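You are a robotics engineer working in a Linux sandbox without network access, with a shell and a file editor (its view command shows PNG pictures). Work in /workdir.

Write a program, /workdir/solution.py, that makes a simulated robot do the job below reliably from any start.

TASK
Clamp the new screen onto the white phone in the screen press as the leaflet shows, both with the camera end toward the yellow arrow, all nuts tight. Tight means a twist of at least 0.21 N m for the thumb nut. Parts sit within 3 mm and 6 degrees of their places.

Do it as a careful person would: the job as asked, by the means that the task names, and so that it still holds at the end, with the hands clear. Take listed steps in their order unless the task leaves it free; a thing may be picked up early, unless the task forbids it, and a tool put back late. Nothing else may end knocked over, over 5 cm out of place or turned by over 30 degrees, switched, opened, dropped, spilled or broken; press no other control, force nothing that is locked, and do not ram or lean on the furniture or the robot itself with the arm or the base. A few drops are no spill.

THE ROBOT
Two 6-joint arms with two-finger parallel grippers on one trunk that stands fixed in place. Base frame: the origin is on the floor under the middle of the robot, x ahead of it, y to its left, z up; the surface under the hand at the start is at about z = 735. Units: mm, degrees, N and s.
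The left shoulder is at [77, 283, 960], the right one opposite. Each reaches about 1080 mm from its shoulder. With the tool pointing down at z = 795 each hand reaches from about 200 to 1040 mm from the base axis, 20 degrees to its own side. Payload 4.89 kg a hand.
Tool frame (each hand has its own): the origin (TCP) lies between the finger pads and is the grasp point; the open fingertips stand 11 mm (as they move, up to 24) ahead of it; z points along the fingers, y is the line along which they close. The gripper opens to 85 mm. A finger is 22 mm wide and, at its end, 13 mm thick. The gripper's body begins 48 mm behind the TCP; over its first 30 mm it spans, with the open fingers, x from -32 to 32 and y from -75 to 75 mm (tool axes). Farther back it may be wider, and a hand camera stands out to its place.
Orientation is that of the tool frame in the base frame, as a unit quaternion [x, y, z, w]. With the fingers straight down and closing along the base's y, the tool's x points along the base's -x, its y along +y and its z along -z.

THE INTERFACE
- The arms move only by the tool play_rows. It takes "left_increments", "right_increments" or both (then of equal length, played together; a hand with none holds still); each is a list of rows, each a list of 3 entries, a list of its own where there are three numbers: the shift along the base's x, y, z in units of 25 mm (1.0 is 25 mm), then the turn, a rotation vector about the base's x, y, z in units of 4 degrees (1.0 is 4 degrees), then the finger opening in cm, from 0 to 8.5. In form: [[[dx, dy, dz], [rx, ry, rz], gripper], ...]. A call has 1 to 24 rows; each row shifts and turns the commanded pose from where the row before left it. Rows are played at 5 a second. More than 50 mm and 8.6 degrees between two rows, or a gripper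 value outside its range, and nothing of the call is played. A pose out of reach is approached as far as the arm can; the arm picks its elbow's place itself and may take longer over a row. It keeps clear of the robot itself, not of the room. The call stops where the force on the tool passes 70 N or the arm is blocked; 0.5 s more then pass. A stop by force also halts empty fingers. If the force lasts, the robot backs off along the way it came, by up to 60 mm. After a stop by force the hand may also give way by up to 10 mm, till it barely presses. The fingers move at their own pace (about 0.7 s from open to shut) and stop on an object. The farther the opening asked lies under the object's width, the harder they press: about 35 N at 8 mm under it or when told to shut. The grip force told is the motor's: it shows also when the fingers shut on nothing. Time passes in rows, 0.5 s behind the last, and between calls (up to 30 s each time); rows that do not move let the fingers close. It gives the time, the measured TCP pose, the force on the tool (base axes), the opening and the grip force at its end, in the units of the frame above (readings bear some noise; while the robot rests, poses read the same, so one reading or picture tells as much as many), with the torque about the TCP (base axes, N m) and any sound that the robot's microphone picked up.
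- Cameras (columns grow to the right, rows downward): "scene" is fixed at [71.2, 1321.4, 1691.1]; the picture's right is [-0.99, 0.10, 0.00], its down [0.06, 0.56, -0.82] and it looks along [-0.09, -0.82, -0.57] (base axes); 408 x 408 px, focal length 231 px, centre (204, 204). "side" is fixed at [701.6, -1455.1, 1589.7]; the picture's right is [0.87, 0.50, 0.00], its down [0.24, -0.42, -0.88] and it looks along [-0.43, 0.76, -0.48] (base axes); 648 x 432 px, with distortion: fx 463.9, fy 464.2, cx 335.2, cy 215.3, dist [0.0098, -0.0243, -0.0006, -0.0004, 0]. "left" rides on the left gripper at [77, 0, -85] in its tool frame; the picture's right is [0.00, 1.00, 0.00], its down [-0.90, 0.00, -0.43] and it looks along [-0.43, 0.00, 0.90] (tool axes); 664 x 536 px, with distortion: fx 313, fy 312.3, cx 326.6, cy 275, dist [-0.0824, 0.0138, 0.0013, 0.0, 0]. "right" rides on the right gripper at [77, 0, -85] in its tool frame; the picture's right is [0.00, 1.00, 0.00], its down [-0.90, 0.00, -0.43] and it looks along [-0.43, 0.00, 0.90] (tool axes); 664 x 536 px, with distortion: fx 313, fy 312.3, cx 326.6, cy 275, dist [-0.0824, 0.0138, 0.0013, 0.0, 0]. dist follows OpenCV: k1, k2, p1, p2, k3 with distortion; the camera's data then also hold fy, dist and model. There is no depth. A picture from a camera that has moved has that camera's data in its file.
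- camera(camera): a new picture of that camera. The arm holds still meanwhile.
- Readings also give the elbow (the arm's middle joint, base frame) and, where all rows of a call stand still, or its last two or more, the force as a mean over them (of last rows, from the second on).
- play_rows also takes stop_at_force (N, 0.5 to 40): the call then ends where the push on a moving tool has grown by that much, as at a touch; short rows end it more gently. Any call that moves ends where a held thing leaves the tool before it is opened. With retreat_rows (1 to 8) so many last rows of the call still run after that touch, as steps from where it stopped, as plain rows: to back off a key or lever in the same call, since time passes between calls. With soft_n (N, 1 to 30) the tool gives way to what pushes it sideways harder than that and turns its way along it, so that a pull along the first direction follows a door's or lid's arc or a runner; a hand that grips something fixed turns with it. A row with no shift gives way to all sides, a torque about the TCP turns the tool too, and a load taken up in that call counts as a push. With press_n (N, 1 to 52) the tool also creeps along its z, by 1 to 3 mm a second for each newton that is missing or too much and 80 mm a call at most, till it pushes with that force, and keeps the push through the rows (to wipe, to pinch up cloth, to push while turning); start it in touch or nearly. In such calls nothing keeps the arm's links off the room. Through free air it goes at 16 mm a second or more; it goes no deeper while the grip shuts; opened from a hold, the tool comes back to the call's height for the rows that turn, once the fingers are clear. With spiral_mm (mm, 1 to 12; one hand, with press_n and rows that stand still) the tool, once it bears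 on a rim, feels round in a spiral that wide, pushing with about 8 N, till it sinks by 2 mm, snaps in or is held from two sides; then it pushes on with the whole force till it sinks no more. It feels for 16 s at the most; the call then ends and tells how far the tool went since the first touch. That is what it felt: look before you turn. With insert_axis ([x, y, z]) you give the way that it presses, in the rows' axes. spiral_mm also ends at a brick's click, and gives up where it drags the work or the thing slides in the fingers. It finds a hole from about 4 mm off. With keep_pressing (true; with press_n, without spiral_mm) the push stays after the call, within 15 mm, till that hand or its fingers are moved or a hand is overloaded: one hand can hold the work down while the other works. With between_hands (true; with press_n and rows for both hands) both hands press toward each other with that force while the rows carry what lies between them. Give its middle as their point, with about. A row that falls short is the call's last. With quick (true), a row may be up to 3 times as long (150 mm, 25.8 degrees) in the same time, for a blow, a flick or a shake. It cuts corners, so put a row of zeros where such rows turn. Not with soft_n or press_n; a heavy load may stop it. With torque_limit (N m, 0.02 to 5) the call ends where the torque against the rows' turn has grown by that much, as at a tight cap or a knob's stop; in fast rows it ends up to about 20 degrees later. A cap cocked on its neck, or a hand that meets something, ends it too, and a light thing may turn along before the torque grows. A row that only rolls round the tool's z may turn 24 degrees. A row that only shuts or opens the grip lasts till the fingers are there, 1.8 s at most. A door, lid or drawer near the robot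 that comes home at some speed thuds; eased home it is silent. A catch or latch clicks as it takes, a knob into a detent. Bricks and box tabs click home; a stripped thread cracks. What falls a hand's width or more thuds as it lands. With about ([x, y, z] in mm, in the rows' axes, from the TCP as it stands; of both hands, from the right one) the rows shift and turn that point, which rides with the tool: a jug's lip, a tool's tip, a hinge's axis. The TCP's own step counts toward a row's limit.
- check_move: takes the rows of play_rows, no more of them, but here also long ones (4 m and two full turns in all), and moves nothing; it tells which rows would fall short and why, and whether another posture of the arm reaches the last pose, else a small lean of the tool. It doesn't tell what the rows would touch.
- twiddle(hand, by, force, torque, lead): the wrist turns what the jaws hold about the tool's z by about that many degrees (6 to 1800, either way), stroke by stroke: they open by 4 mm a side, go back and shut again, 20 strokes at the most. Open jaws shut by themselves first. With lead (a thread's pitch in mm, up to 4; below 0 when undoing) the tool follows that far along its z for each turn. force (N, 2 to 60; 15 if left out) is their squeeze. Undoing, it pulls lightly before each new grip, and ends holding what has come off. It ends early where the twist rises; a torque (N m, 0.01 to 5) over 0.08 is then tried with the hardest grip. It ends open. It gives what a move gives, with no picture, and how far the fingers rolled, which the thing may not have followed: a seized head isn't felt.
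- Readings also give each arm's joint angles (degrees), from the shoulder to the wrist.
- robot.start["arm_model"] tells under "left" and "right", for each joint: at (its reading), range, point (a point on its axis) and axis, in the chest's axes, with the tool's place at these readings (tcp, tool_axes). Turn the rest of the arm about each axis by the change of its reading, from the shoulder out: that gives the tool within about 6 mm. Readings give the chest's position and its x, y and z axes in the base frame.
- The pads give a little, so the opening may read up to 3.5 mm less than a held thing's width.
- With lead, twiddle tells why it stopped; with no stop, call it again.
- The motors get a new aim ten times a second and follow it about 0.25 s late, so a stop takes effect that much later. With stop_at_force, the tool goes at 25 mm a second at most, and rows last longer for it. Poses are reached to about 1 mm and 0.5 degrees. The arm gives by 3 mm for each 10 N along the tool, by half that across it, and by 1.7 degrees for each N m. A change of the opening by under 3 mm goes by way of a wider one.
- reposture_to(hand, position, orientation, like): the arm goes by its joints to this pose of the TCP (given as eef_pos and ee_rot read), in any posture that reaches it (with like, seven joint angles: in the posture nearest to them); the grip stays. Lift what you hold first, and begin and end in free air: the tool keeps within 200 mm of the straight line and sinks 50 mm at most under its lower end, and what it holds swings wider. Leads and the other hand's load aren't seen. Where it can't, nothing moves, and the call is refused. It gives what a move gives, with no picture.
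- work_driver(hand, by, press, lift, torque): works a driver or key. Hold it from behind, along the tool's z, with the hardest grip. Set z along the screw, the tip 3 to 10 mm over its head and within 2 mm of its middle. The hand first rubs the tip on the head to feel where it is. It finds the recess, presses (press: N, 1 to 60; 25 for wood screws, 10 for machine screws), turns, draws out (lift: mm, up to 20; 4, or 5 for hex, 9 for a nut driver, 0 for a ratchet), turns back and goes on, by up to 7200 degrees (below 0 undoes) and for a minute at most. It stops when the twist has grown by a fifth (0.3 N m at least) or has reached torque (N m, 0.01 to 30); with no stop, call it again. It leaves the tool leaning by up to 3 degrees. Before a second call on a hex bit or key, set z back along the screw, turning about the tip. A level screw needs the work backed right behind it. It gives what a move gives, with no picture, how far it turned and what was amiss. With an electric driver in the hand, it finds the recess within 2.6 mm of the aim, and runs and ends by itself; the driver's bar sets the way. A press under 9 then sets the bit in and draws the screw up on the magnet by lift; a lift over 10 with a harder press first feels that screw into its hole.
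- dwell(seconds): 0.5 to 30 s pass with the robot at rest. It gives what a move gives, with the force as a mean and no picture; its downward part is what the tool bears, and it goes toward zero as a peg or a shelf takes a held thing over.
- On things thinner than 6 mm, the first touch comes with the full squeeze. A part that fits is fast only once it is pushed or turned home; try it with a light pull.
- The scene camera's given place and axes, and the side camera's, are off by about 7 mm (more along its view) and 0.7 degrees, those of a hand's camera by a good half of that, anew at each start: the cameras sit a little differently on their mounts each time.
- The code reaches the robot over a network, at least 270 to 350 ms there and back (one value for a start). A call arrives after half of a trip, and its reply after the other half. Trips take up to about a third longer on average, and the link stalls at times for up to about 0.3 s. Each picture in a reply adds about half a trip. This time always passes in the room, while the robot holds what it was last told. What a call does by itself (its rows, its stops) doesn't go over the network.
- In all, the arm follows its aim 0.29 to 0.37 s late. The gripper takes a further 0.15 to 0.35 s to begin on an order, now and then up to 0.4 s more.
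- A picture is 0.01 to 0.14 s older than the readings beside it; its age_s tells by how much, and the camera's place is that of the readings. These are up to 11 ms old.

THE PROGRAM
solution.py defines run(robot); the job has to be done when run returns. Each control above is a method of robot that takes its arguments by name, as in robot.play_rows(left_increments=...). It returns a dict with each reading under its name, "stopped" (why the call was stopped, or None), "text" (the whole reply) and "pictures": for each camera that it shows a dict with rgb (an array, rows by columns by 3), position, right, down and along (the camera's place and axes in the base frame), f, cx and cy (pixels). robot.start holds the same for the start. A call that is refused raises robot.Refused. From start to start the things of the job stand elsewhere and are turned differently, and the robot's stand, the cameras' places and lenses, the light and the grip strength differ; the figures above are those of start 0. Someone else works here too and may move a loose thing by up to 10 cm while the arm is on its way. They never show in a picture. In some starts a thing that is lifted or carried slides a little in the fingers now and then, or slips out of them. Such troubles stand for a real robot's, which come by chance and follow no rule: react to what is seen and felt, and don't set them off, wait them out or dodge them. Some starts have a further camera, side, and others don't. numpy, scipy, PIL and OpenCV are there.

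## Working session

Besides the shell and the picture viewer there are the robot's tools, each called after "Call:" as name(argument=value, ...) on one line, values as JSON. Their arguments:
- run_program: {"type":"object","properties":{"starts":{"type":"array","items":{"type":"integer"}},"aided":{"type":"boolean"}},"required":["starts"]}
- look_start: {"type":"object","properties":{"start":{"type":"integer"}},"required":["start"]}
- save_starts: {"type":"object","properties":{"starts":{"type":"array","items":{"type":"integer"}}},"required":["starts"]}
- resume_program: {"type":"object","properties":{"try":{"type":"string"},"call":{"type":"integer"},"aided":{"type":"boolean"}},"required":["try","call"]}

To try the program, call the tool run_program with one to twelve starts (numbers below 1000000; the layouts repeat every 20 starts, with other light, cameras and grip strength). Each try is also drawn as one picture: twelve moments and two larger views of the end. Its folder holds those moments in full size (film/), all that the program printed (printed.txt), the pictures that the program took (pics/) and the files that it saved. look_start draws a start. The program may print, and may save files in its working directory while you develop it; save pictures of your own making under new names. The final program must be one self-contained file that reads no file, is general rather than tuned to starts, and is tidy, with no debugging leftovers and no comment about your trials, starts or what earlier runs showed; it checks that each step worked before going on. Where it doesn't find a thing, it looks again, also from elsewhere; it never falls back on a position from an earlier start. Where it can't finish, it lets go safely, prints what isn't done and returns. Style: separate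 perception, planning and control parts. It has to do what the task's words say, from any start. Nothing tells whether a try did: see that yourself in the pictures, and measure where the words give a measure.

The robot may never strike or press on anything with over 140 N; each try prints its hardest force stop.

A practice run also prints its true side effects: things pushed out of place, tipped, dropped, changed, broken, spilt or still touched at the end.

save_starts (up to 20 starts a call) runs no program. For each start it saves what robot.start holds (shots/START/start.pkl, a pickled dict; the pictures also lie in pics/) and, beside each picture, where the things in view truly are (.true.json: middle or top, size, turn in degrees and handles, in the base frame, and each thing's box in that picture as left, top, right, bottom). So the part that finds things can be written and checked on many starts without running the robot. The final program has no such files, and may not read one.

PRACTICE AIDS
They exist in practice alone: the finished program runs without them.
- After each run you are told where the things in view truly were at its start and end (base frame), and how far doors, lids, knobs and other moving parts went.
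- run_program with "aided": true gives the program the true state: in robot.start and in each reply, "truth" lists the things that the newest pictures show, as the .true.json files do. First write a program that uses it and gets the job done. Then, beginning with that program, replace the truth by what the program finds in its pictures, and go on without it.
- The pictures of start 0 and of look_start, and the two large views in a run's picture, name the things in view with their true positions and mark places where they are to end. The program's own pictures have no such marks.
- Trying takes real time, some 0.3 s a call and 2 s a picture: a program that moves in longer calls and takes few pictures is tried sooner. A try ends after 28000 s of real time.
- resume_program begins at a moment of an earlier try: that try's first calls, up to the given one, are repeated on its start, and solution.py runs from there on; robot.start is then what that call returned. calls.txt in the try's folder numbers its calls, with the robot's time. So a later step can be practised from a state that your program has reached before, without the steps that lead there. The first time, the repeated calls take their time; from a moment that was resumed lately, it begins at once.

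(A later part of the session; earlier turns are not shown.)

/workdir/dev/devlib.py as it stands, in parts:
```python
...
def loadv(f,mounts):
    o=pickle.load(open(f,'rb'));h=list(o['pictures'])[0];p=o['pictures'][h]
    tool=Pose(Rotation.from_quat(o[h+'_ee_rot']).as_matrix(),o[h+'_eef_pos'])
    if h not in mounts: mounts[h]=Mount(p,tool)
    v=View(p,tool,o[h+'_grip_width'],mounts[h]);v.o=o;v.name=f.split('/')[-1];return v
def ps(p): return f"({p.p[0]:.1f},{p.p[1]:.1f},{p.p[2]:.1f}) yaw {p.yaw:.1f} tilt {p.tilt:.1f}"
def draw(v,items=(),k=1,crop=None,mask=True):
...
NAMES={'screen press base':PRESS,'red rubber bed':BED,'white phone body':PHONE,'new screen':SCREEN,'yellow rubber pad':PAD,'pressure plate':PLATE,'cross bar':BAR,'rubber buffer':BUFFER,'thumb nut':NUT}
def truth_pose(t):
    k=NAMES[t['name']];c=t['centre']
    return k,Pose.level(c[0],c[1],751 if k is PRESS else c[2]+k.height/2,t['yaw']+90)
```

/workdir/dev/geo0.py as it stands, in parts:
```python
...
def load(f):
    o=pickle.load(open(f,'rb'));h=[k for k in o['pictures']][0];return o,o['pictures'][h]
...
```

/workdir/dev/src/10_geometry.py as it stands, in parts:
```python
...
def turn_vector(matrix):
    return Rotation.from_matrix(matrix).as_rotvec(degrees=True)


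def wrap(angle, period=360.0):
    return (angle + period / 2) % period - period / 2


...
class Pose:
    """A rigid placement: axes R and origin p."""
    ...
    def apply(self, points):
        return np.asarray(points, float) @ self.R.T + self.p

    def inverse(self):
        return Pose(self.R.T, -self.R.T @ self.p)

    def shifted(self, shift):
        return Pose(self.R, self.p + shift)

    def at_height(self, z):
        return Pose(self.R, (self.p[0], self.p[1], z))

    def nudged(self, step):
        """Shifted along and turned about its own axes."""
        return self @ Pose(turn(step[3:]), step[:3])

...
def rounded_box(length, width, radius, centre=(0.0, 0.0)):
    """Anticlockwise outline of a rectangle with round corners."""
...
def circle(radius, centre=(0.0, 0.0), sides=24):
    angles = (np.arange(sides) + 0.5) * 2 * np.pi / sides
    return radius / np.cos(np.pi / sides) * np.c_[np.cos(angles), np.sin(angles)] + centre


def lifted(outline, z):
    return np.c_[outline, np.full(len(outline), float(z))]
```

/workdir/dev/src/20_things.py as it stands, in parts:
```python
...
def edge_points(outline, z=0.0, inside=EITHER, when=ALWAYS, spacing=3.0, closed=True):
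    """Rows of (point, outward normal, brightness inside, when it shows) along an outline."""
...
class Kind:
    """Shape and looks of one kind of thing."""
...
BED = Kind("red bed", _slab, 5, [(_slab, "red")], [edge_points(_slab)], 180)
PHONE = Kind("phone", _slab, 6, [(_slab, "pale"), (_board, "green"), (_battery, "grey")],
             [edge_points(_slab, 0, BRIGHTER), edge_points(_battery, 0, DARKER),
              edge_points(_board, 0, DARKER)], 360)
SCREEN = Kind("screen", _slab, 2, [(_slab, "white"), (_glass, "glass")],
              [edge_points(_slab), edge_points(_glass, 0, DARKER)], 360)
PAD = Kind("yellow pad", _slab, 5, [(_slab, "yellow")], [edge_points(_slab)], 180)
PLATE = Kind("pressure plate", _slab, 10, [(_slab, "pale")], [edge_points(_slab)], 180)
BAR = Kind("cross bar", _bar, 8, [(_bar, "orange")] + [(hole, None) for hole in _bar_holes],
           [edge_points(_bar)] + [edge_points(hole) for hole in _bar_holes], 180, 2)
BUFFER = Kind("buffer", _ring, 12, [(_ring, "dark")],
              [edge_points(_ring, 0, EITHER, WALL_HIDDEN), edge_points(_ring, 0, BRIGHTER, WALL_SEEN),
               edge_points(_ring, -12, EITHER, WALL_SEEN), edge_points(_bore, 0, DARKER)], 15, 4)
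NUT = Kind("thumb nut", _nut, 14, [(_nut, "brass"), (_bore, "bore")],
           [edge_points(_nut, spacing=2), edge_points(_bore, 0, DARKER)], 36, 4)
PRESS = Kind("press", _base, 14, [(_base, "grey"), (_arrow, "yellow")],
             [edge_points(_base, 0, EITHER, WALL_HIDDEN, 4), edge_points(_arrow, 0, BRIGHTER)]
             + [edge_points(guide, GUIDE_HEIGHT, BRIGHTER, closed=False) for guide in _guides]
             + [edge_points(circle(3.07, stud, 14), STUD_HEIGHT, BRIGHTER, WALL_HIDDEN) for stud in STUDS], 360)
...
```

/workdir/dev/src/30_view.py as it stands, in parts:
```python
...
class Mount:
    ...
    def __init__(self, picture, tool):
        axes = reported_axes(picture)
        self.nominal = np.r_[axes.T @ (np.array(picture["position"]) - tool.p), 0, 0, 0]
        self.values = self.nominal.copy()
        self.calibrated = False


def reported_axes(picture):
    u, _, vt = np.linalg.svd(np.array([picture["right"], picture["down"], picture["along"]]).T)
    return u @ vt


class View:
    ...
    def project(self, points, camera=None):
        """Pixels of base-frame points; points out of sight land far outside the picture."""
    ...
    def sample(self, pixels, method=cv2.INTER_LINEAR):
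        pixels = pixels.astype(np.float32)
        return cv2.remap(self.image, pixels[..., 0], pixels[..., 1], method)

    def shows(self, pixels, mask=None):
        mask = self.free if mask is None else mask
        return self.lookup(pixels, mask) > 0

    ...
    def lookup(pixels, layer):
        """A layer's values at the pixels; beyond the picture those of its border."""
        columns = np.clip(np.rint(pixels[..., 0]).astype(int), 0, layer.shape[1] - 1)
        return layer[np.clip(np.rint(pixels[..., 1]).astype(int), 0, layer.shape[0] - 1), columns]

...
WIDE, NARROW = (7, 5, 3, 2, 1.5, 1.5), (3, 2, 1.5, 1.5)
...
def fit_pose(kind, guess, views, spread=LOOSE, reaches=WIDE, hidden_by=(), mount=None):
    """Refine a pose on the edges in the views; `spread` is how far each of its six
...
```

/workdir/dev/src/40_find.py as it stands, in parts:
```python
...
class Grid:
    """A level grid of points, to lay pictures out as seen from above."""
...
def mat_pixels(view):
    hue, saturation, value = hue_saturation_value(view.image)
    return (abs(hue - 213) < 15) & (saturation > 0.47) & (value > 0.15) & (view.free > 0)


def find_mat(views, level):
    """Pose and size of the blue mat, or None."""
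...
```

Call:
run_program(starts=[50,52,54,56,57,58,59], aided=true)

```text
start 50: the program ran to its end; ended at 45 s after 26 calls; force stops 0; side effects: none; picture: runs/009_start50/film.png
truly, at the start (base frame, mm): screen press base middle [412.0, -8.0, 774.0], turned -89.0 degrees; red rubber bed middle [405.0, 222.0, 747.0], turned -3.0 degrees; white phone body middle [544.0, 120.0, 745.0], turned 92.0 degrees; new screen middle [605.0, 0.0, 745.0], turned -90.0 degrees; yellow rubber pad middle [606.0, -17.0, 748.0], turned 104.0 degrees; pressure plate middle [662.0, -244.0, 745.0], turned 27.0 degrees; cross bar middle [424.0, 218.0, 741.0], turned -85.0 degrees; cross bar middle [637.0, 216.0, 741.0], turned -132.0 degrees; rubber buffer middle [325.0, -109.0, 743.0], turned 45.0 degrees; rubber buffer middle [327.0, 110.0, 743.0], turned -126.0 degrees; rubber buffer middle [694.0, 65.0, 743.0], turned -145.0 degrees; rubber buffer middle [424.0, 117.0, 743.0], turned -118.0 degrees; thumb nut middle [513.0, -131.0, 744.0], turned -6.0 degrees; thumb nut middle [398.0, -130.0, 744.0], turned 98.0 degrees; thumb nut middle [592.0, -129.0, 744.0], turned 42.0 degrees; thumb nut middle [483.0, -191.0, 744.0], turned -111.0 degrees
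truly, at the end (base frame, mm): screen press base middle [412.0, -8.0, 774.0], turned -89.0 degrees; red rubber bed middle [405.0, 222.0, 747.0], turned -3.0 degrees; white phone body middle [544.0, 120.0, 745.0], turned 92.0 degrees; new screen middle [605.0, 0.0, 745.0], turned -90.0 degrees; yellow rubber pad middle [606.0, -17.0, 748.0], turned 104.0 degrees; pressure plate middle [662.0, -244.0, 745.0], turned 27.0 degrees; cross bar middle [424.0, 218.0, 741.0], turned -85.0 degrees; cross bar middle [637.0, 216.0, 741.0], turned -132.0 degrees; rubber buffer middle [325.0, -109.0, 743.0], turned 45.0 degrees; rubber buffer middle [327.0, 110.0, 743.0], turned -126.0 degrees; rubber buffer middle [694.0, 65.0, 743.0], turned -145.0 degrees; rubber buffer middle [424.0, 117.0, 743.0], turned -118.0 degrees; thumb nut middle [513.0, -131.0, 744.0], turned -6.0 degrees; thumb nut middle [398.0, -130.0, 744.0], turned 98.0 degrees; thumb nut middle [592.0, -129.0, 744.0], turned 42.0 degrees; thumb nut middle [483.0, -191.0, 744.0], turned -111.0 degrees

start 52: the program ran to its end; ended at 47 s after 26 calls; force stops 0; side effects: none; picture: runs/009_start52/film.png
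truly, at the start (base frame, mm): screen press base middle [427.0, 0.0, 774.0], turned -90.0 degrees; red rubber bed middle [418.0, 218.0, 746.0], turned -158.0 degrees; white phone body middle [624.0, 135.0, 746.0], turned 70.0 degrees; new screen middle [605.0, 0.0, 745.0], turned -90.0 degrees; yellow rubber pad middle [596.0, -63.0, 748.0], turned -62.0 degrees; pressure plate middle [515.0, -175.0, 746.0], turned -83.0 degrees; cross bar middle [413.0, 199.0, 741.0], turned -90.0 degrees; cross bar middle [412.0, 147.0, 741.0], turned -90.0 degrees; rubber buffer middle [508.0, 185.0, 743.0], turned -87.0 degrees; rubber buffer middle [609.0, 210.0, 743.0], turned -100.0 degrees; thumb nut middle [355.0, -162.0, 744.0], turned -180.0 degrees; thumb nut middle [403.0, -127.0, 744.0], turned -168.0 degrees; thumb nut middle [652.0, -232.0, 744.0], turned -16.0 degrees; thumb nut middle [347.0, -231.0, 744.0], turned -46.0 degrees; address label middle [473.0, -335.0, 810.0], turned -90.0 degrees; label feeder middle [516.0, -335.0, 772.0], turned -90.0 degrees
truly, at the end (base frame, mm): screen press base middle [427.0, 0.0, 774.0], turned -90.0 degrees; red rubber bed middle [418.0, 218.0, 746.0], turned -158.0 degrees; white phone body middle [624.0, 135.0, 746.0], turned 70.0 degrees; new screen middle [605.0, 0.0, 745.0], turned -90.0 degrees; yellow rubber pad middle [596.0, -63.0, 748.0], turned -62.0 degrees; pressure plate middle [515.0, -175.0, 746.0], turned -83.0 degrees; cross bar middle [413.0, 199.0, 741.0], turned -90.0 degrees; cross bar middle [412.0, 147.0, 741.0], turned -90.0 degrees; rubber buffer middle [351.0, 96.0, 743.0], turned -85.0 degrees; rubber buffer middle [312.0, 146.0, 743.0], turned 36.0 degrees; rubber buffer middle [609.0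, 210.0, 743.0], turned -100.0 degrees; thumb nut middle [355.0, -162.0, 744.0], turned -180.0 degrees; thumb nut middle [403.0, -127.0, 744.0], turned -168.0 degrees; thumb nut middle [652.0, -232.0, 744.0], turned -16.0 degrees; thumb nut middle [347.0, -231.0, 744.0], turned -46.0 degrees; white tray middle [430.0, 408.0, 746.0], turned -90.0 degrees
truly, parts that move: brown mailer left outer wall turns from 90 (shut) to 0 (open) degrees: -0 at the start, -0 to -0 on the way, -0 at the end; brown mailer left wall top turns from 90 (shut) to 0 (open) degrees: -0 at the start, -0 to -0 on the way, -0 at the end

start 54: the program ran to its end; ended at 44 s after 26 calls; force stops 0; side effects: none; picture: runs/009_start54/film.png
truly, at the start (base frame, mm): screen press base middle [332.0, -9.0, 774.0], turned -87.0 degrees; red rubber bed middle [402.0, 180.0, 744.0], turned -136.0 degrees; white phone body middle [531.0, 36.0, 749.0], turned 174.0 degrees; new screen middle [505.0, 0.0, 745.0], turned -90.0 degrees; yellow rubber pad middle [505.0, -82.0, 747.0], turned -90.0 degrees; pressure plate middle [569.0, -251.0, 745.0], turned 5.0 degrees; cross bar middle [382.0, 234.0, 741.0], turned 92.0 degrees; cross bar middle [275.0, 119.0, 741.0], turned -73.0 degrees; rubber buffer middle [253.0, 173.0, 743.0], turned 180.0 degrees; rubber buffer middle [276.0, 209.0, 743.0], turned -103.0 degrees; rubber buffer middle [590.0, 190.0, 743.0], turned 63.0 degrees; rubber buffer middle [320.0, -135.0, 743.0], turned 162.0 degrees; thumb nut middle [500.0, -222.0, 744.0], turned 45.0 degrees; thumb nut middle [348.0, -185.0, 744.0], turned 63.0 degrees; thumb nut middle [489.0, -163.0, 744.0], turned -5.0 degrees; thumb nut middle [407.0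, -122.0, 744.0], turned -109.0 degrees
truly, at the end (base frame, mm): screen press base middle [332.0, -9.0, 774.0], turned -87.0 degrees; red rubber bed middle [402.0, 180.0, 744.0], turned -136.0 degrees; white phone body middle [531.0, 36.0, 749.0], turned 174.0 degrees; new screen middle [505.0, 0.0, 745.0], turned -90.0 degrees; yellow rubber pad middle [505.0, -82.0, 747.0], turned -90.0 degrees; pressure plate middle [569.0, -251.0, 745.0], turned 5.0 degrees; cross bar middle [382.0, 234.0, 741.0], turned 92.0 degrees; cross bar middle [275.0, 119.0, 741.0], turned -73.0 degrees; rubber buffer middle [253.0, 173.0, 743.0], turned 180.0 degrees; rubber buffer middle [276.0, 209.0, 743.0], turned -103.0 degrees; rubber buffer middle [590.0, 190.0, 743.0], turned 63.0 degrees; rubber buffer middle [320.0, -135.0, 743.0], turned 162.0 degrees; thumb nut middle [500.0, -222.0, 744.0], turned 45.0 degrees; thumb nut middle [348.0, -185.0, 744.0], turned 63.0 degrees; thumb nut middle [489.0, -163.0, 744.0], turned -5.0 degrees; thumb nut middle [407.0, -122.0, 744.0], turned -109.0 degrees

start 56: the program ran to its end; ended at 46 s after 26 calls; force stops 0; side effects: none; picture: runs/009_start56/film.png
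truly, at the start (base frame, mm): screen press base middle [370.0, -36.0, 774.0], turned -85.0 degrees; red rubber bed middle [543.0, 122.0, 747.0], turned -91.0 degrees; white phone body middle [568.0, -25.0, 748.0], turned 59.0 degrees; new screen middle [549.0, -56.0, 745.0], turned -95.0 degrees; yellow rubber pad middle [555.0, -140.0, 747.0], turned -90.0 degrees; pressure plate middle [570.0, -249.0, 749.0], turned -71.0 degrees; cross bar middle [413.0, 197.0, 741.0], turned -52.0 degrees; cross bar middle [308.0, 177.0, 741.0], turned 22.0 degrees; rubber buffer middle [507.0, 64.0, 743.0], turned 130.0 degrees; rubber buffer middle [321.0, 92.0, 743.0], turned -140.0 degrees; rubber buffer middle [427.0, 110.0, 743.0], turned -35.0 degrees; rubber buffer middle [600.0, 184.0, 743.0], turned 72.0 degrees; thumb nut middle [345.0, -152.0, 744.0], turned -105.0 degrees; thumb nut middle [392.0, -206.0, 744.0], turned 154.0 degrees; thumb nut middle [284.0, -179.0, 744.0], turned -88.0 degrees; thumb nut middle [339.0, -226.0, 744.0], turned -4.0 degrees
truly, at the end (base frame, mm): screen press base middle [370.0, -36.0, 774.0], turned -85.0 degrees; red rubber bed middle [543.0, 122.0, 747.0], turned -91.0 degrees; white phone body middle [568.0, -25.0, 748.0], turned 59.0 degrees; new screen middle [549.0, -56.0, 745.0], turned -95.0 degrees; yellow rubber pad middle [555.0, -140.0, 747.0], turned -90.0 degrees; pressure plate middle [570.0, -249.0, 749.0], turned -71.0 degrees; cross bar middle [413.0, 197.0, 741.0], turned -52.0 degrees; cross bar middle [308.0, 177.0, 741.0], turned 22.0 degrees; rubber buffer middle [507.0, 64.0, 743.0], turned 130.0 degrees; rubber buffer middle [321.0, 92.0, 743.0], turned -140.0 degrees; rubber buffer middle [427.0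, 110.0, 743.0], turned -35.0 degrees; rubber buffer middle [600.0, 184.0, 743.0], turned 72.0 degrees; thumb nut middle [345.0, -152.0, 744.0], turned -105.0 degrees; thumb nut middle [392.0, -206.0, 744.0], turned 154.0 degrees; thumb nut middle [284.0, -179.0, 744.0], turned -88.0 degrees; thumb nut middle [339.0, -226.0, 744.0], turned -4.0 degrees

start 57: the program ran to its end; ended at 44 s after 26 calls; force stops 0; side effects: none; picture: runs/009_start57/film.png
truly, at the start (base frame, mm): screen press base middle [321.0, 3.0, 774.0], turned -87.0 degrees; red rubber bed middle [505.0, 180.0, 747.0], turned -90.0 degrees; white phone body middle [499.0, 100.0, 747.0], turned -88.0 degrees; new screen middle [505.0, 0.0, 745.0], turned -90.0 degrees; yellow rubber pad middle [481.0, -62.0, 748.0], turned 149.0 degrees; pressure plate middle [498.0, -190.0, 749.0], turned -82.0 degrees; cross bar middle [317.0, 238.0, 741.0], turned -62.0 degrees; cross bar middle [325.0, 163.0, 741.0], turned -90.0 degrees; rubber buffer middle [497.0, 254.0, 742.0], turned 151.0 degrees; thumb nut middle [270.0, -108.0, 744.0], turned 1.0 degrees; thumb nut middle [340.0, -160.0, 744.0], turned 8.0 degrees; thumb nut middle [393.0, -166.0, 744.0], turned -158.0 degrees; thumb nut middle [232.0, -257.0, 743.0], turned 106.0 degrees; address label middle [373.0, -335.0, 810.0], turned -90.0 degrees; label feeder middle [416.0, -335.0, 772.0], turned -90.0 degrees; black tray middle [535.0, 396.0, 746.0], turned -90.0 degrees
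truly, at the end (base frame, mm): screen press base middle [321.0, 3.0, 774.0], turned -87.0 degrees; red rubber bed middle [505.0, 180.0, 747.0], turned -90.0 degrees; white phone body middle [499.0, 100.0, 747.0], turned -88.0 degrees; new screen middle [505.0, 0.0, 745.0], turned -90.0 degrees; yellow rubber pad middle [481.0, -62.0, 748.0], turned 149.0 degrees; pressure plate middle [498.0, -190.0, 749.0], turned -82.0 degrees; cross bar middle [317.0, 238.0, 741.0], turned -62.0 degrees; cross bar middle [325.0, 163.0, 741.0], turned -90.0 degrees; rubber buffer middle [233.0, -186.0, 743.0], turned 42.0 degrees; rubber buffer middle [497.0, 254.0, 742.0], turned 151.0 degrees; thumb nut middle [270.0, -108.0, 744.0], turned 1.0 degrees; thumb nut middle [340.0, -160.0, 744.0], turned 8.0 degrees; thumb nut middle [393.0, -166.0, 744.0], turned -158.0 degrees; thumb nut middle [232.0, -257.0, 743.0], turned 106.0 degrees; address label middle [373.0, -335.0, 810.0], turned -90.0 degrees; label feeder middle [416.0, -335.0, 772.0], turned -90.0 degrees
truly, parts that move: brown mailer left back ear turns from 90 (shut) to 0 (open) degrees: 0 at the start, 0 to 0 on the way, 0 at the end; brown mailer left lid wing turns from 90 (shut) to 0 (open) degrees: 0 at the start, 0 to 0 on the way, 0 at the end; brown mailer back wall turns from 90 (shut) to 0 (open) degrees: -0 at the start, -0 to -0 on the way, -0 at the end; brown mailer left inner wall turns from 90 (shut) to 0 (open) degrees: -0 at the start, -0 to -0 on the way, -0 at the end

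start 58: the program ran to its end; ended at 43 s after 26 calls; force stops 0; side effects: none; picture: runs/009_start58/film.png
truly, at the start (base frame, mm): screen press base middle [325.0, 58.0, 774.0], turned 92.0 degrees; red rubber bed middle [493.0, 270.0, 745.0], turned -91.0 degrees; white phone body middle [560.0, 166.0, 745.0], turned -78.0 degrees; new screen middle [523.0, 99.0, 742.0], turned -88.0 degrees; yellow rubber pad middle [582.0, -128.0, 739.0], turned -15.0 degrees; pressure plate middle [354.0, -105.0, 742.0], turned -105.0 degrees; cross bar middle [394.0, 261.0, 741.0], turned -92.0 degrees; cross bar middle [331.0, 212.0, 741.0], turned -90.0 degrees; rubber buffer middle [276.0, 165.0, 743.0], turned -60.0 degrees; rubber buffer middle [538.0, -12.0, 743.0], turned -171.0 degrees; rubber buffer middle [590.0, 274.0, 743.0], turned -171.0 degrees; rubber buffer middle [440.0, 197.0, 743.0], turned -66.0 degrees; thumb nut middle [250.0, -62.0, 744.0], turned -132.0 degrees; thumb nut middle [344.0, -182.0, 744.0], turned 101.0 degrees; thumb nut middle [224.0, -202.0, 744.0], turned 134.0 degrees; thumb nut middle [471.0, -178.0, 744.0], turned -164.0 degrees
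truly, at the end (base frame, mm): screen press base middle [325.0, 58.0, 774.0], turned 92.0 degrees; red rubber bed middle [493.0, 270.0, 745.0], turned -91.0 degrees; white phone body middle [560.0, 166.0, 745.0], turned -78.0 degrees; new screen middle [523.0, 99.0, 742.0], turned -88.0 degrees; yellow rubber pad middle [582.0, -128.0, 739.0], turned -15.0 degrees; pressure plate middle [354.0, -105.0, 742.0], turned -105.0 degrees; cross bar middle [394.0, 261.0, 741.0], turned -92.0 degrees; cross bar middle [331.0, 212.0, 741.0], turned -90.0 degrees; rubber buffer middle [276.0, 165.0, 743.0], turned -60.0 degrees; rubber buffer middle [538.0, -12.0, 743.0], turned -171.0 degrees; rubber buffer middle [590.0, 274.0, 743.0], turned -171.0 degrees; rubber buffer middle [440.0, 197.0, 743.0], turned -66.0 degrees; thumb nut middle [250.0, -62.0, 744.0], turned -132.0 degrees; thumb nut middle [344.0, -182.0, 744.0], turned 101.0 degrees; thumb nut middle [224.0, -202.0, 744.0], turned 134.0 degrees; thumb nut middle [471.0, -178.0, 744.0], turned -164.0 degrees

start 59: the program ran to its end; ended at 45 s after 26 calls; force stops 0; side effects: none; picture: runs/009_start59/film.png
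truly, at the start (base frame, mm): screen press base middle [627.0, 0.0, 774.0], turned -90.0 degrees; red rubber bed middle [781.0, 150.0, 745.0], turned -102.0 degrees; white phone body middle [757.0, 8.0, 749.0], turned 179.0 degrees; new screen middle [805.0, 11.0, 745.0], turned -90.0 degrees; yellow rubber pad middle [830.0, -59.0, 748.0], turned 1.0 degrees; pressure plate middle [798.0, -176.0, 749.0], turned -90.0 degrees; cross bar middle [634.0, 227.0, 741.0], turned -69.0 degrees; cross bar middle [625.0, 163.0, 741.0], turned -90.0 degrees; rubber buffer middle [556.0, 121.0, 743.0], turned -151.0 degrees; rubber buffer middle [602.0, 99.0, 743.0], turned -93.0 degrees; rubber buffer middle [503.0, -67.0, 742.0], turned -70.0 degrees; rubber buffer middle [509.0, 149.0, 743.0], turned -60.0 degrees; thumb nut middle [581.0, -171.0, 744.0], turned -36.0 degrees; thumb nut middle [680.0, -180.0, 744.0], turned 90.0 degrees; thumb nut middle [644.0, -135.0, 744.0], turned -88.0 degrees; thumb nut middle [534.0, -233.0, 744.0], turned -71.0 degrees
truly, at the end (base frame, mm): screen press base middle [627.0, 0.0, 774.0], turned -90.0 degrees; red rubber bed middle [781.0, 150.0, 745.0], turned -102.0 degrees; white phone body middle [757.0, 8.0, 749.0], turned 179.0 degrees; new screen middle [805.0, 11.0, 745.0], turned -90.0 degrees; yellow rubber pad middle [830.0, -59.0, 748.0], turned 1.0 degrees; pressure plate middle [798.0, -176.0, 749.0], turned -90.0 degrees; cross bar middle [634.0, 227.0, 741.0], turned -69.0 degrees; cross bar middle [625.0, 163.0, 741.0], turned -90.0 degrees; rubber buffer middle [556.0, 121.0, 743.0], turned -151.0 degrees; rubber buffer middle [602.0, 99.0, 743.0], turned -93.0 degrees; rubber buffer middle [503.0, -67.0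, 742.0], turned -70.0 degrees; rubber buffer middle [509.0, 149.0, 743.0], turned -60.0 degrees; thumb nut middle [581.0, -171.0, 744.0], turned -36.0 degrees; thumb nut middle [680.0, -180.0, 744.0], turned 90.0 degrees; thumb nut middle [644.0, -135.0, 744.0], turned -88.0 degrees; thumb nut middle [534.0, -233.0, 744.0], turned -71.0 degrees
```

```bash
cd /workdir; cut -c1-330 runs/008_start42/log.txt | grep -v pic; grep -h False runs/00[89]*/log.txt | cut -c1-200; grep -h -i "short\|self" runs/00[89]*/log.txt | grep -v "^{" | cut -c1-300
```

```text
  [parked] t=3.2 (449.7,559.6,1078.5) yaw 180.0 tilt 0.1 F[-0.1 -0.5 -0.5] T[-0.01  0.02  0.  ] w=85.5 g=0.0  
reach True (363.9,-132.6,949.9) yaw 180.0 tilt 10.0
  [survey True] t=8.2 (363.9,-132.7,950.9) yaw 179.9 tilt 10.0 F[-0.4  0.4  0.1] T[ 0.01 -0.01  0.02] w=85.2 g=0.1  
reach True (361.1,117.3,949.9) yaw 180.0 tilt 10.0
  [survey True] t=11.4 (361.4,115.8,950.5) yaw 180.0 tilt 10.0 F[ 1.  -0.1  0.1] T[0.02 0.04 0.02] w=85.2 g=0.0  
reach True (551.1,119.5,949.9) yaw 180.0 tilt 10.0
  [survey True] t=14.1 (550.5,119.3,949.8) yaw 179.9 tilt 10.0 F[-0.2 -0.5 -0.2] T[ 0.04  0.04 -0.02] w=85.2 g=0.0  
reach True (553.9,-130.5,949.9) yaw 180.0 tilt 10.0
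  [survey True] t=17.3 (554.1,-127.8,948.5) yaw 180.0 tilt 10.0 F[-0.6 -0.5  0.2] T[ 0.01  0.01 -0.01] w=85.2 g=0.0  
reach True (310.0,10.9,905.2) yaw 100.0 tilt 20.0
  [cal True] t=21.9 (310.4,10.0,904.6) yaw 100.5 tilt 20.1 F[-0.1 -0.3 -0.1] T[0.02 0.   0.01] w=85.2 g=0.0  
reach True (364.1,-23.0,881.6) yaw 180.0 tilt 12.0
  [cal True] t=26.5 (365.8,-22.4,881.6) yaw -179.8 tilt 12.0 F[-0.3  0.3  0.1] T[-0.03  0.01  0.  ] w=85.2 g=0.1  
reach True (310.0,-56.9,905.2) yaw -100.0 tilt 20.0
  [cal True] t=31.1 (310.6,-56.4,905.8) yaw -99.9 tilt 19.9 F[-0.3 -0.7  1.2] T[0.01 0.03 0.01] w=85.2 g=0.0  
reach screen True (506.0,12.0,850.0) yaw 177.0 tilt 0.0
  [hover True] t=36.3 (506.8,11.8,849.3) yaw 177.0 tilt 0.1 F[1.  0.3 0.1] T[ 0.01  0.01 -0.01] w=70.5 g=0.1  
every row is in reach
reach red bed True (458.0,182.0,850.0) yaw 179.0 tilt 0.0
  [hover True] t=39.8 (458.2,182.3,850.8) yaw 179.0 tilt 0.3 F[ 0.5  0.7 -0.8] T[-0.04  0.02  0.03] w=70.5 g=0.1  
every row is in reach
reach buffer True (274.0,77.0,850.0) yaw 134.7 tilt 0.0
  [hover True] t=43.6 (275.1,76.9,850.1) yaw 134.8 tilt 0.3 F[-0.1  0.5 -0.6] T[ 0.   -0.01 -0.03] w=31.0 g=0.1  
every row is in reach
{'stopped': None, 'text': "right hand would fall short: row 2 (row 2: the arm would meet the robot's body; short by 85.0 mm and 0.0 degrees; no clear posture reaches the last pose from here)", 'right hand would fall short': "row 2 (row 2: the arm would meet the robot's body; short by 85.0 mm and 0.0 degrees; no clear posture rea
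  [survey False] t=16.9 (616.7,-179.8,946.9) yaw 180.0 tilt 9.9 F[0.2 0.3 0.2] T[ 0.    0.01 -0.01] w=85.2 g=0.1  
  [hover False] t=41.5 (253.2,-171.7,869.6) yaw -109.1 tilt 0.3 F[ 0.3  0.2 -0.7] T[0.02 0.01 0.01] w=38.1 g=0.1  
reach False (864.1,105.0,949.9) yaw 180.0 tilt 10.0
  [survey False] t=11.8 (740.1,103.1,948.7) yaw -180.0 tilt 9.6 F[-0.1  0.2 -0.9] T[-0.01  0.02 -0.03] w=85.3 g=0.0  
reach False (864.1,-145.0,949.9) yaw 180.0 tilt 10.0
left hand would fall short: row 1 (row 1: the arm would meet the robot's body; short by 63.0 mm and 0.0 degrees; no clear posture reaches the last pose from here; it does with the tool turned by [-2.0, -15.0, 0.0] degrees about the base axes)
```

```bash
cd /workdir/dev; cat > t5.py <<'E'
from devlib import *
for r in ('008_start42','008_start45','007_start23'):
    o=pickle.load(open(f'/workdir/shots/2/start.pkl','rb'))
    for f in sorted(glob.glob(f'/workdir/runs/{r}/v*.pkl'))[:10]:
        o=pickle.load(open(f,'rb'));h=list(o['pictures'])[0];p=o['pictures'][h]
        tool=Pose(Rotation.from_quat(o[h+'_ee_rot']).as_matrix(),o[h+'_eef_pos'])
        print(r,tool.inverse().apply(p['position']),turn_vector(tool.R.T@reported_axes(p)),p['position'],p.get('age_s'))
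print(p.keys(),p['right'])
E
python3 t5.py
```

```text
008_start42 [ 76.97   0.76 -84.23] [-19.87 -20.07  88.38] [ 302.7 -131.8 1047.2] 0.046
008_start42 [ 76.56   0.32 -84.2 ] [-19.96 -20.    88.5 ] [ 300.6  116.3 1046.7] 0.046
008_start42 [ 77.22   0.66 -84.49] [-19.87 -20.07  88.38] [ 489.1  120.1 1046.4] 0.028
008_start42 [ 76.94   0.8  -84.64] [-19.88 -20.08  88.5 ] [ 493.  -127.  1045.2] 0.02
008_start42 [ 77.12   0.08 -84.47] [-19.96 -20.05  88.44] [292.1 109.8 957.4] 0.018
008_start42 [ 77.11   0.59 -84.36] [-19.93 -20.1   88.53] [308.  -21.9 980.2] 0.022
008_start42 [ 76.28   0.08 -84.17] [-19.79 -19.92  88.49] [ 293.2 -155.3  958.9] 0.036
008_start42 [ 76.67   0.61 -84.85] [-19.87 -20.02  88.45] [430.1  16.4 934. ] 0.034
008_start42 [ 76.56   0.39 -84.39] [-19.89 -20.13  88.39] [382.  183.9 935.5] 0.015
008_start42 [ 77.2    0.65 -84.65] [-19.85 -20.02  88.41] [220.9 132.4 934.4] 0.023
008_start45 [ 76.49  -1.18 -84.41] [-20.07 -19.88  88.38] [ 372.8 -177.4 1047.5] 0.015
008_start45 [ 76.53  -0.88 -84.61] [-20.05 -19.85  88.36] [ 370.2   69.6 1044.6] 0.027
008_start45 [ 76.92  -0.98 -84.01] [-20.15 -19.97  88.37] [ 560.3   71.5 1045.1] 0.031
008_start45 [ 76.71  -0.54 -84.48] [-19.97 -20.    88.38] [ 560.9 -176.4 1047.8] 0.017
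008_start45 [ 76.07   0.32 -84.04] [-19.99 -19.89  88.44] [353.4  81.4 958.6] 0.019
008_start45 [ 76.76  -0.64 -84.15] [-19.98 -19.96  88.4 ] [367.3 -50.  981.5] 0.024
008_start45 [ 77.51  -0.66 -84.74] [-20.09 -20.05  88.38] [ 353.9 -185.1  957.7] 0.032
008_start45 [ 76.6   -0.71 -84.1 ] [-20.05 -20.    88.31] [478.2 -51.3 935.1] 0.046
008_start45 [ 76.7   -0.81 -84.  ] [-20.04 -19.99  88.32] [478.8 -50.7 933.8] 0.023
008_start45 [ 76.81  -0.93 -84.33] [-20.11 -19.95  88.41] [ 232.9 -235.9  933.1] 0.028
007_start23 [ 77.3    0.01 -84.8 ] [-19.87 -20.01  88.35] [357.4 151.9 958.3] 0.051
007_start23 [ 77.31   0.48 -84.29] [-20.05 -19.99  88.46] [372.2  17.9 980.2] 0.029
007_start23 [ 76.82   0.78 -84.58] [-19.99 -20.06  88.38] [ 357.1 -114.2  959.2] 0.03
007_start23 [ 77.4    0.64 -84.36] [-20.   -19.97  88.36] [ 440.3   19.6 1148.4] 0.027
007_start23 [ 76.67   0.5  -84.39] [-20.01 -20.06  88.44] [437.1 135.1 924.4] 0.045
007_start23 [ 77.45   0.38 -84.38] [-20.02 -20.04  88.44] [304.7  21.9 921.9] 0.043
007_start23 [ 77.4    0.45 -84.58] [-20.02 -20.    88.44] [305.6  22.6 880.4] 0.052
007_start23 [ 77.38   0.52 -84.44] [-19.88 -20.    88.43] [306.6  21.9 936.2] 0.042
007_start23 [ 77.54   0.14 -84.39] [-20.11 -19.96  88.36] [530.4  87.9 924.4] 0.053
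007_start23 [ 76.24  -0.39 -84.41] [-19.87 -19.94  88.46] [458.6  14.7 921. ] 0.037
dict_keys(['position', 'right', 'down', 'along', 'f', 'cx', 'cy', 'fy', 'dist', 'model', 'age_s', 'rgb']) [-0.05 -1.   -0.  ]
```

```bash
cd /workdir/dev; cat >> devlib.py <<'E'
def loadrun(d,cal=True):
    m={};V=[loadv(f,m) for f in sorted(glob.glob(d+'/v*.pkl'))];T=[]
    for v in V:
        for t in v.o['truth']:
            if t['name'] in NAMES and not any(u['name']==t['name'] and np.linalg.norm(np.subtract(u['centre'],t['centre']))<5 for u in T):T.append(t)
    T=[truth_pose(t) for t in T];press=[p for k,p in T if k is PRESS][0]
    if cal:press=fit_pose(PRESS,press,V[4:7],(20,20,10,.01,.01,10),(14,10)+WIDE,mount=V[0].mount).pose
    return V,T,press
RUNS=sorted(glob.glob('/workdir/runs/00[89]_*'))
E
cat > t6.py <<'E'
from devlib import *
import collections
S=collections.defaultdict(list);ims=[]
def pts(x0,x1,y0,y1,z=0):
    xs,ys=np.meshgrid(np.linspace(x0,x1,8),np.linspace(y0,y1,6));return np.c_[xs.ravel(),ys.ravel(),np.full(48,z)]
R={BED:{'red':pts(-55,55,-22,22)},PAD:{'yellow':pts(-55,55,-22,22)},PLATE:{'plate':pts(-55,55,-22,22)},
 PHONE:{'green':pts(41,53,-20,20),'battery':pts(-33,25,-2,17),'phonepale':pts(-35,30,-20,-9)},SCREEN:{'glass':pts(-40,40,-20,20),'frame':pts(-58,-49,-20,20)},
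 BAR:{'orange':pts(-35,35,-5,5)},BUFFER:{'dark':lifted(circle(7),0)},NUT:{'brass':lifted(circle(9),0),'bore':lifted(circle(1.5),0)},PRESS:{'base':pts(-40,40,-25,25),'arrow':pts(71,75,-3,3),'mat':None}}
for d in RUNS:
    V,T,press=loadrun(d);print(d[-2:],len(T),end=' ')
    for i,v in enumerate(V):
        mc=np.median(v.image[mat_pixels(v)],axis=0)
        if i in(0,4,7):print(mc,end=' ')
        for k,p in T:
            for n,P in R[k].items():
                if P is None:continue
                px=v.project(p.apply(P));ok=v.shows(px)
                if ok.mean()>.9:S[n].append(np.r_[np.median(v.lookup(px[ok],v.image),axis=0),mc,int(d[-2:]),i])
        P=np.array([[x,y,735] for x in np.arange(-50,200,20)+press.p[0] for y in press.p[1]+np.array([-300,-310])])
        px=v.project(P);ok=v.shows(px)
        for c in v.lookup(px[ok],v.image)[::3]:S['wood'].append(np.r_[c,mc,int(d[-2:]),i])
    print()
pickle.dump(dict(S),open('cols.pkl','wb'))
E
python3 t6.py
```

```text
40 16 [ 73. 120. 163.] [ 86. 138. 185.] [ 76. 125. 168.] 
41 16 [ 88. 147. 199.] [ 98. 161. 217.] [ 74. 125. 171.] 
42 16 [ 88. 146. 206.] [ 81. 135. 189.] [ 77. 128. 181.] 
43 16 [ 86. 150. 209.] [ 83. 146. 203.] [ 92. 162. 225.] 
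44 16 [ 97. 161. 230.] [ 94. 156. 223.] [ 75. 125. 183.] 
45 16 [106. 187. 255.] [ 88. 156. 230.] [101. 180. 254.] 
46 16 [ 97. 148. 190.] [ 91. 138. 178.] [ 94. 143. 184.] 
47 16 [ 71. 117. 168.] [ 66. 107. 154.] [ 65. 108. 156.] 
48 16 [ 87. 142. 187.] [ 82. 133. 173.] [ 80. 132. 173.] 
49 16 [ 86. 148. 206.] [ 89. 152. 211.] [ 81. 141. 198.] 
50 16 [ 87. 137. 176.] [ 96. 147. 188.] [ 88. 137. 175.] 
52 16 [ 84. 146. 207.] [ 75. 131. 186.] [ 64. 112. 163.] 
54 16 [ 87. 140. 187.] [ 84. 135. 182.] [ 72. 119. 161.] 
56 16 [ 80. 129. 170.] [ 80. 129. 169.] [ 86. 138. 181.] 
57 16 [ 83. 139. 199.] [ 88. 146. 207.] [ 84. 142. 202.] 
58 16 [ 77. 128. 170.] [ 79. 129. 171.] [ 75. 124. 166.] 
59 16 [ 77. 123. 171.] [ 70. 112. 156.] [ 78. 127. 176.] 
```

```bash
cd /workdir/dev; cat > t7.py <<'E'
from devlib import *
S=pickle.load(open('cols.pkl','rb'))
REF=np.array([84,140,194.])
im=np.full((1000,1500,3),255,np.uint8)
for n,L in S.items():
    A=np.array(L);c=A[:,:3];m=A[:,3:6]
    g=REF/m; 
    x=(c*g).astype(np.float32)[None]/255
    h,s,v=cv2.cvtColor(x,cv2.COLOR_RGB2HSV)[0].T;h=wrap(h-100)+100
    q=[0,2,10,50,90,98,100]
    print(f'{n:10s}',len(A),'H',np.percentile(h,q).round(),'S',np.percentile(s,q),'V',np.percentile(v,q))
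E
python3 t7.py
```

```text
base       100 H [  8. 209. 215. 223. 235. 252. 259.] S [0.   0.02 0.04 0.07 0.09 0.12 0.17] V [0.36 0.37 0.39 0.42 0.46 0.49 0.55]
arrow      148 H [43. 48. 50. 54. 63. 70. 75.] S [0.19 0.26 0.36 0.58 0.69 0.74 0.81] V [0.77 0.8  0.87 0.98 1.12 1.16 1.29]
red        70 H [-1.  0.  3.  4.  5.  5.  5.] S [0.46 0.49 0.6  0.65 0.67 0.68 0.68] V [0.79 0.82 0.86 0.93 0.98 1.03 1.03]
green      96 H [ 32. 104. 118. 134. 140. 141. 142.] S [0.13 0.21 0.27 0.39 0.45 0.49 0.49] V [0.47 0.54 0.57 0.6  0.65 0.69 0.72]
phonepale  104 H [-46.  -7.  18.  43. 184. 202. 218.] S [0.   0.01 0.02 0.05 0.08 0.12 0.14] V [0.77 0.82 0.89 0.98 1.07 1.09 1.19]
orange     145 H [  4.   5.  19.  24.  35. 235. 270.] S [0.03 0.04 0.32 0.69 0.8  0.83 0.85] V [0.18 0.3  0.73 0.91 1.02 1.1  1.12]
dark       376 H [-79. -70. -33. 221. 258. 272. 280.] S [0.01 0.01 0.02 0.06 0.15 0.22 0.37] V [0.23 0.25 0.27 0.3  0.34 0.38 0.53]
brass      309 H [22. 39. 40. 46. 60. 70. 82.] S [0.08 0.22 0.35 0.62 0.72 0.76 0.77] V [0.38 0.62 0.73 0.9  1.06 1.14 1.18]
bore       332 H [-71. -40.  16.  34.  42. 225. 275.] S [0.08 0.18 0.37 0.98 1.   1.   1.  ] V [0.02 0.1  0.15 0.26 0.37 0.47 0.59]
yellow     95 H [48. 49. 49. 55. 63. 68. 72.] S [0.27 0.29 0.41 0.55 0.69 0.72 0.74] V [0.79 0.83 0.88 1.   1.12 1.17 1.2 ]
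plate      54 H [-71. -65. -34. 118. 236. 271. 277.] S [0.   0.01 0.01 0.03 0.09 0.13 0.13] V [0.68 0.7  0.77 0.96 1.11 1.13 1.19]
wood       493 H [-79.  21.  28.  33. 223. 235. 265.] S [0.03 0.06 0.12 0.37 0.5  0.53 0.58] V [0.14 0.17 0.2  0.4  0.89 0.98 1.05]
battery    98 H [-80. -78. -57. 236. 265. 274. 279.] S [0.   0.01 0.02 0.03 0.05 0.09 0.12] V [0.28 0.3  0.33 0.37 0.42 0.46 0.47]
glass      114 H [-74. -46.  25.  91. 237. 256. 259.] S [0.   0.01 0.02 0.08 0.24 0.53 0.56] V [0.19 0.23 0.26 0.43 0.65 0.95 1.  ]
frame      120 H [-53. -39.   3.  70. 222. 260. 277.] S [0.   0.01 0.02 0.05 0.14 0.23 0.27] V [0.46 0.78 0.87 1.02 1.12 1.19 1.21]
```

```bash
cd /workdir/dev; cat > t8.py <<'E'
from devlib import *
L=[]
for d in [RUNS[i] for i in (4,6,10,15)]:
    V,T,press=loadrun(d);mat,size=find_mat(V[:4],737);print(d,ps(mat),size,ps(mat.inverse()@press))
    g=Grid(mat.shifted([0,0,7]),size+60,1.0)
    acc=0;W=0
    for v in V[:4]:
        px=v.project(g.points);w=v.shows(px)[...,None].astype(np.float32)
        mc=np.median(v.image[mat_pixels(v)],axis=0)
        acc=acc+w*v.sample(px)*np.array([84,140,194.])/mc;W=W+w
    L.append(np.clip(acc/np.maximum(W,1),0,255)[:,:,::-1].astype(np.uint8)[:540,:410])
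    L.append(draw(V[7],mask=False)[:,:][:536])
L=[cv2.copyMakeBorder(x,0,550-x.shape[0],0,0,0) for x in L]
w=min(sum(x.shape[1] for x in L[:4]),sum(x.shape[1] for x in L[4:]))
cv2.imwrite('o.png',np.vstack([np.hstack(L[:4])[:,:w],np.hstack(L[4:])[:,:w]]))
E
python3 t8.py
```

```text
/workdir/runs/008_start44 (452.0,-50.0,737.0) yaw 0.0 tilt 0.0 [376. 492.] (-57.1,11.9,14.1) yaw -7.9 tilt 0.0
/workdir/runs/008_start46 (402.0,-100.0,737.0) yaw 0.0 tilt 0.0 [372. 488.] (-33.6,24.9,12.6) yaw 2.8 tilt 0.0
/workdir/runs/009_start50 (502.0,0.0,737.0) yaw 0.0 tilt 0.0 [372. 488.] (-89.9,-8.0,13.9) yaw 0.6 tilt 0.0
/workdir/runs/009_start58 (402.0,50.0,737.0) yaw 0.0 tilt 0.0 [372. 492.] (-77.2,7.7,13.6) yaw -177.7 tilt 0.0
```

View /workdir/dev/o.png

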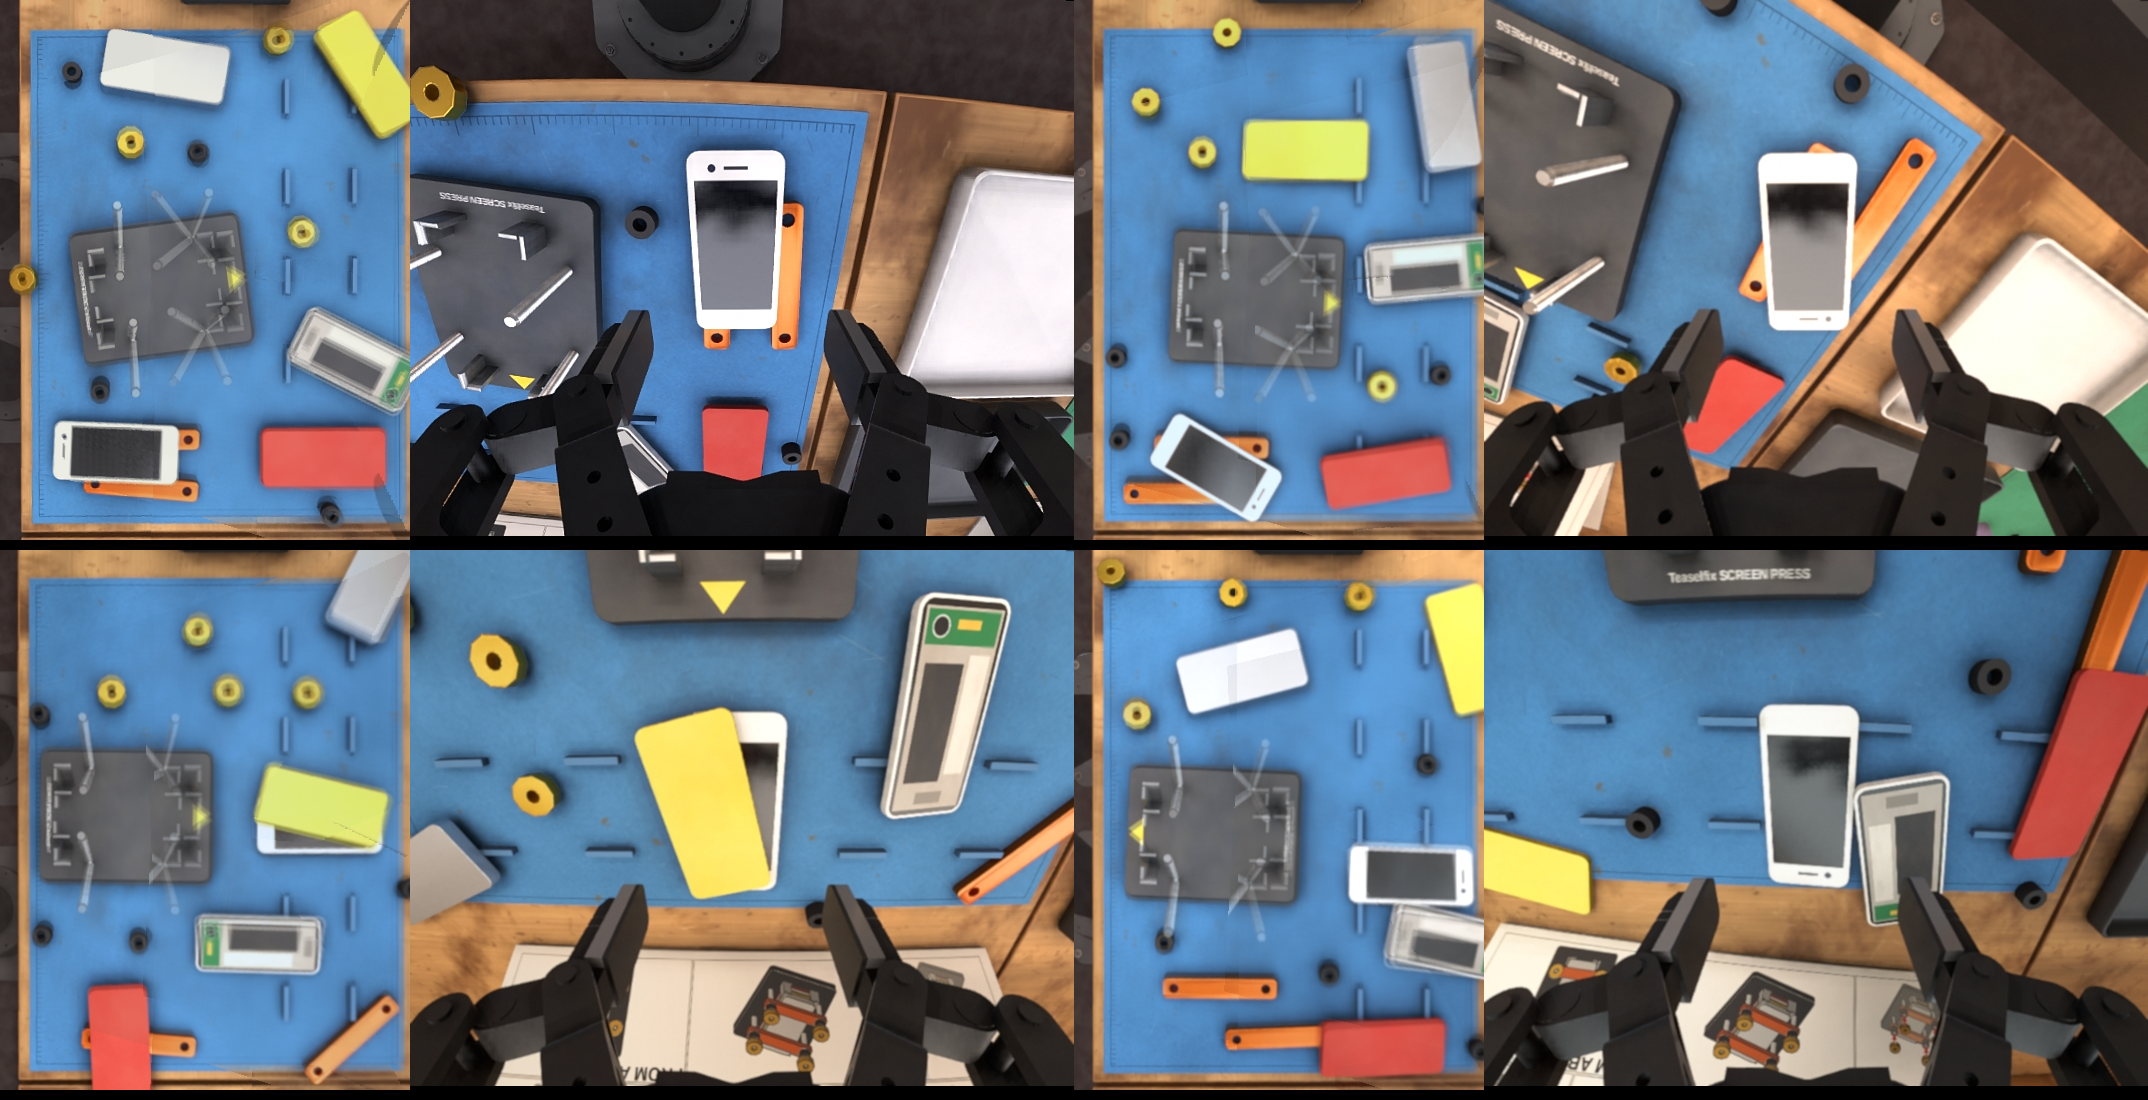

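```bash
cd /workdir/dev; cat > t9.py <<'E'
from devlib import *
res=[]
for L,Wd in [(370,490),(368,488),(372,492)]:
  M=Kind('mat',rounded_box(L,Wd,0),2,[],[edge_points(rounded_box(L,Wd,0),spacing=8)],180)
  out=[]
  for d in RUNS[:6]:
    V,T,press=loadrun(d);mat,size=find_mat(V[:4],737)
    f=fit_pose(M,mat,V[:7],(10,10,5,.01,.01,3));out.append(ps(f.pose)[:24]+f' {f.support:.2f} {press.p[2]-14:.1f}')
  print(L,out)
M=Kind('mat',rounded_box(370,490,0),2,[],[edge_points(rounded_box(370,490,0),spacing=8)],180)
acc=[]
for d in RUNS:
    V,T,press=loadrun(d);mat,size=find_mat(V[:4],737)
    mat=fit_pose(M,mat.at_height(press.p[2]-14),V[:7],(10,10,.01,.01,.01,3)).pose
    g=Grid(mat.nudged([103,0,7,0,0,0]),(120,440),0.25)
    for v in V[2:4]+V[7:]:
        px=v.project(g.points);ok=v.lookup(px,mat_pixels(v)|((v.image.max(2)<110)&(v.free>0)))
        acc.append(np.where(ok,v.sample(px)[...,2]/np.median(v.image[mat_pixels(v)][:,2]),np.nan).astype(np.float16))
m=np.nanmedian(np.array(acc),axis=0).astype(np.float32)
im=np.clip(np.nan_to_num(m)*200,0,255).astype(np.uint8).T
cv2.imwrite('o.png',im);print(g.half)
E
python3 t9.py 2>&1 | grep -v Warn
```

```text
370 ['(504.9,3.8,737.9) yaw -0 0.76 736.4', '(499.1,-96.9,741.2) yaw  0.70 736.6', '(404.6,2.9,738.3) yaw 0. 0.67 736.6', '(453.0,3.4,740.6) yaw 0. 0.40 736.9', '(455.1,-46.8,738.3) yaw  0.73 737.1', '(449.4,-47.3,741.1) yaw  0.63 736.2']
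368 ['(504.3,3.8,739.1) yaw -0 0.61 736.4', '(504.1,-97.8,740.1) yaw  0.56 736.6', '(404.0,3.9,739.6) yaw 0. 0.67 736.6', '(455.5,3.7,740.8) yaw -0 0.58 736.9', '(454.5,-47.3,739.3) yaw  0.62 737.1', '(455.5,-46.6,742.0) yaw  0.65 736.2']
372 ['(500.1,2.1,740.6) yaw -0 0.57 736.4', '(499.9,-97.9,740.6) yaw  0.59 736.6', '(399.7,1.5,740.7) yaw 0. 0.61 736.6', '(450.9,1.1,741.4) yaw -0 0.49 736.9', '(452.1,-47.5,740.6) yaw  0.41 737.1', '(450.1,-47.9,740.3) yaw  0.57 736.2']
[240 880]
```

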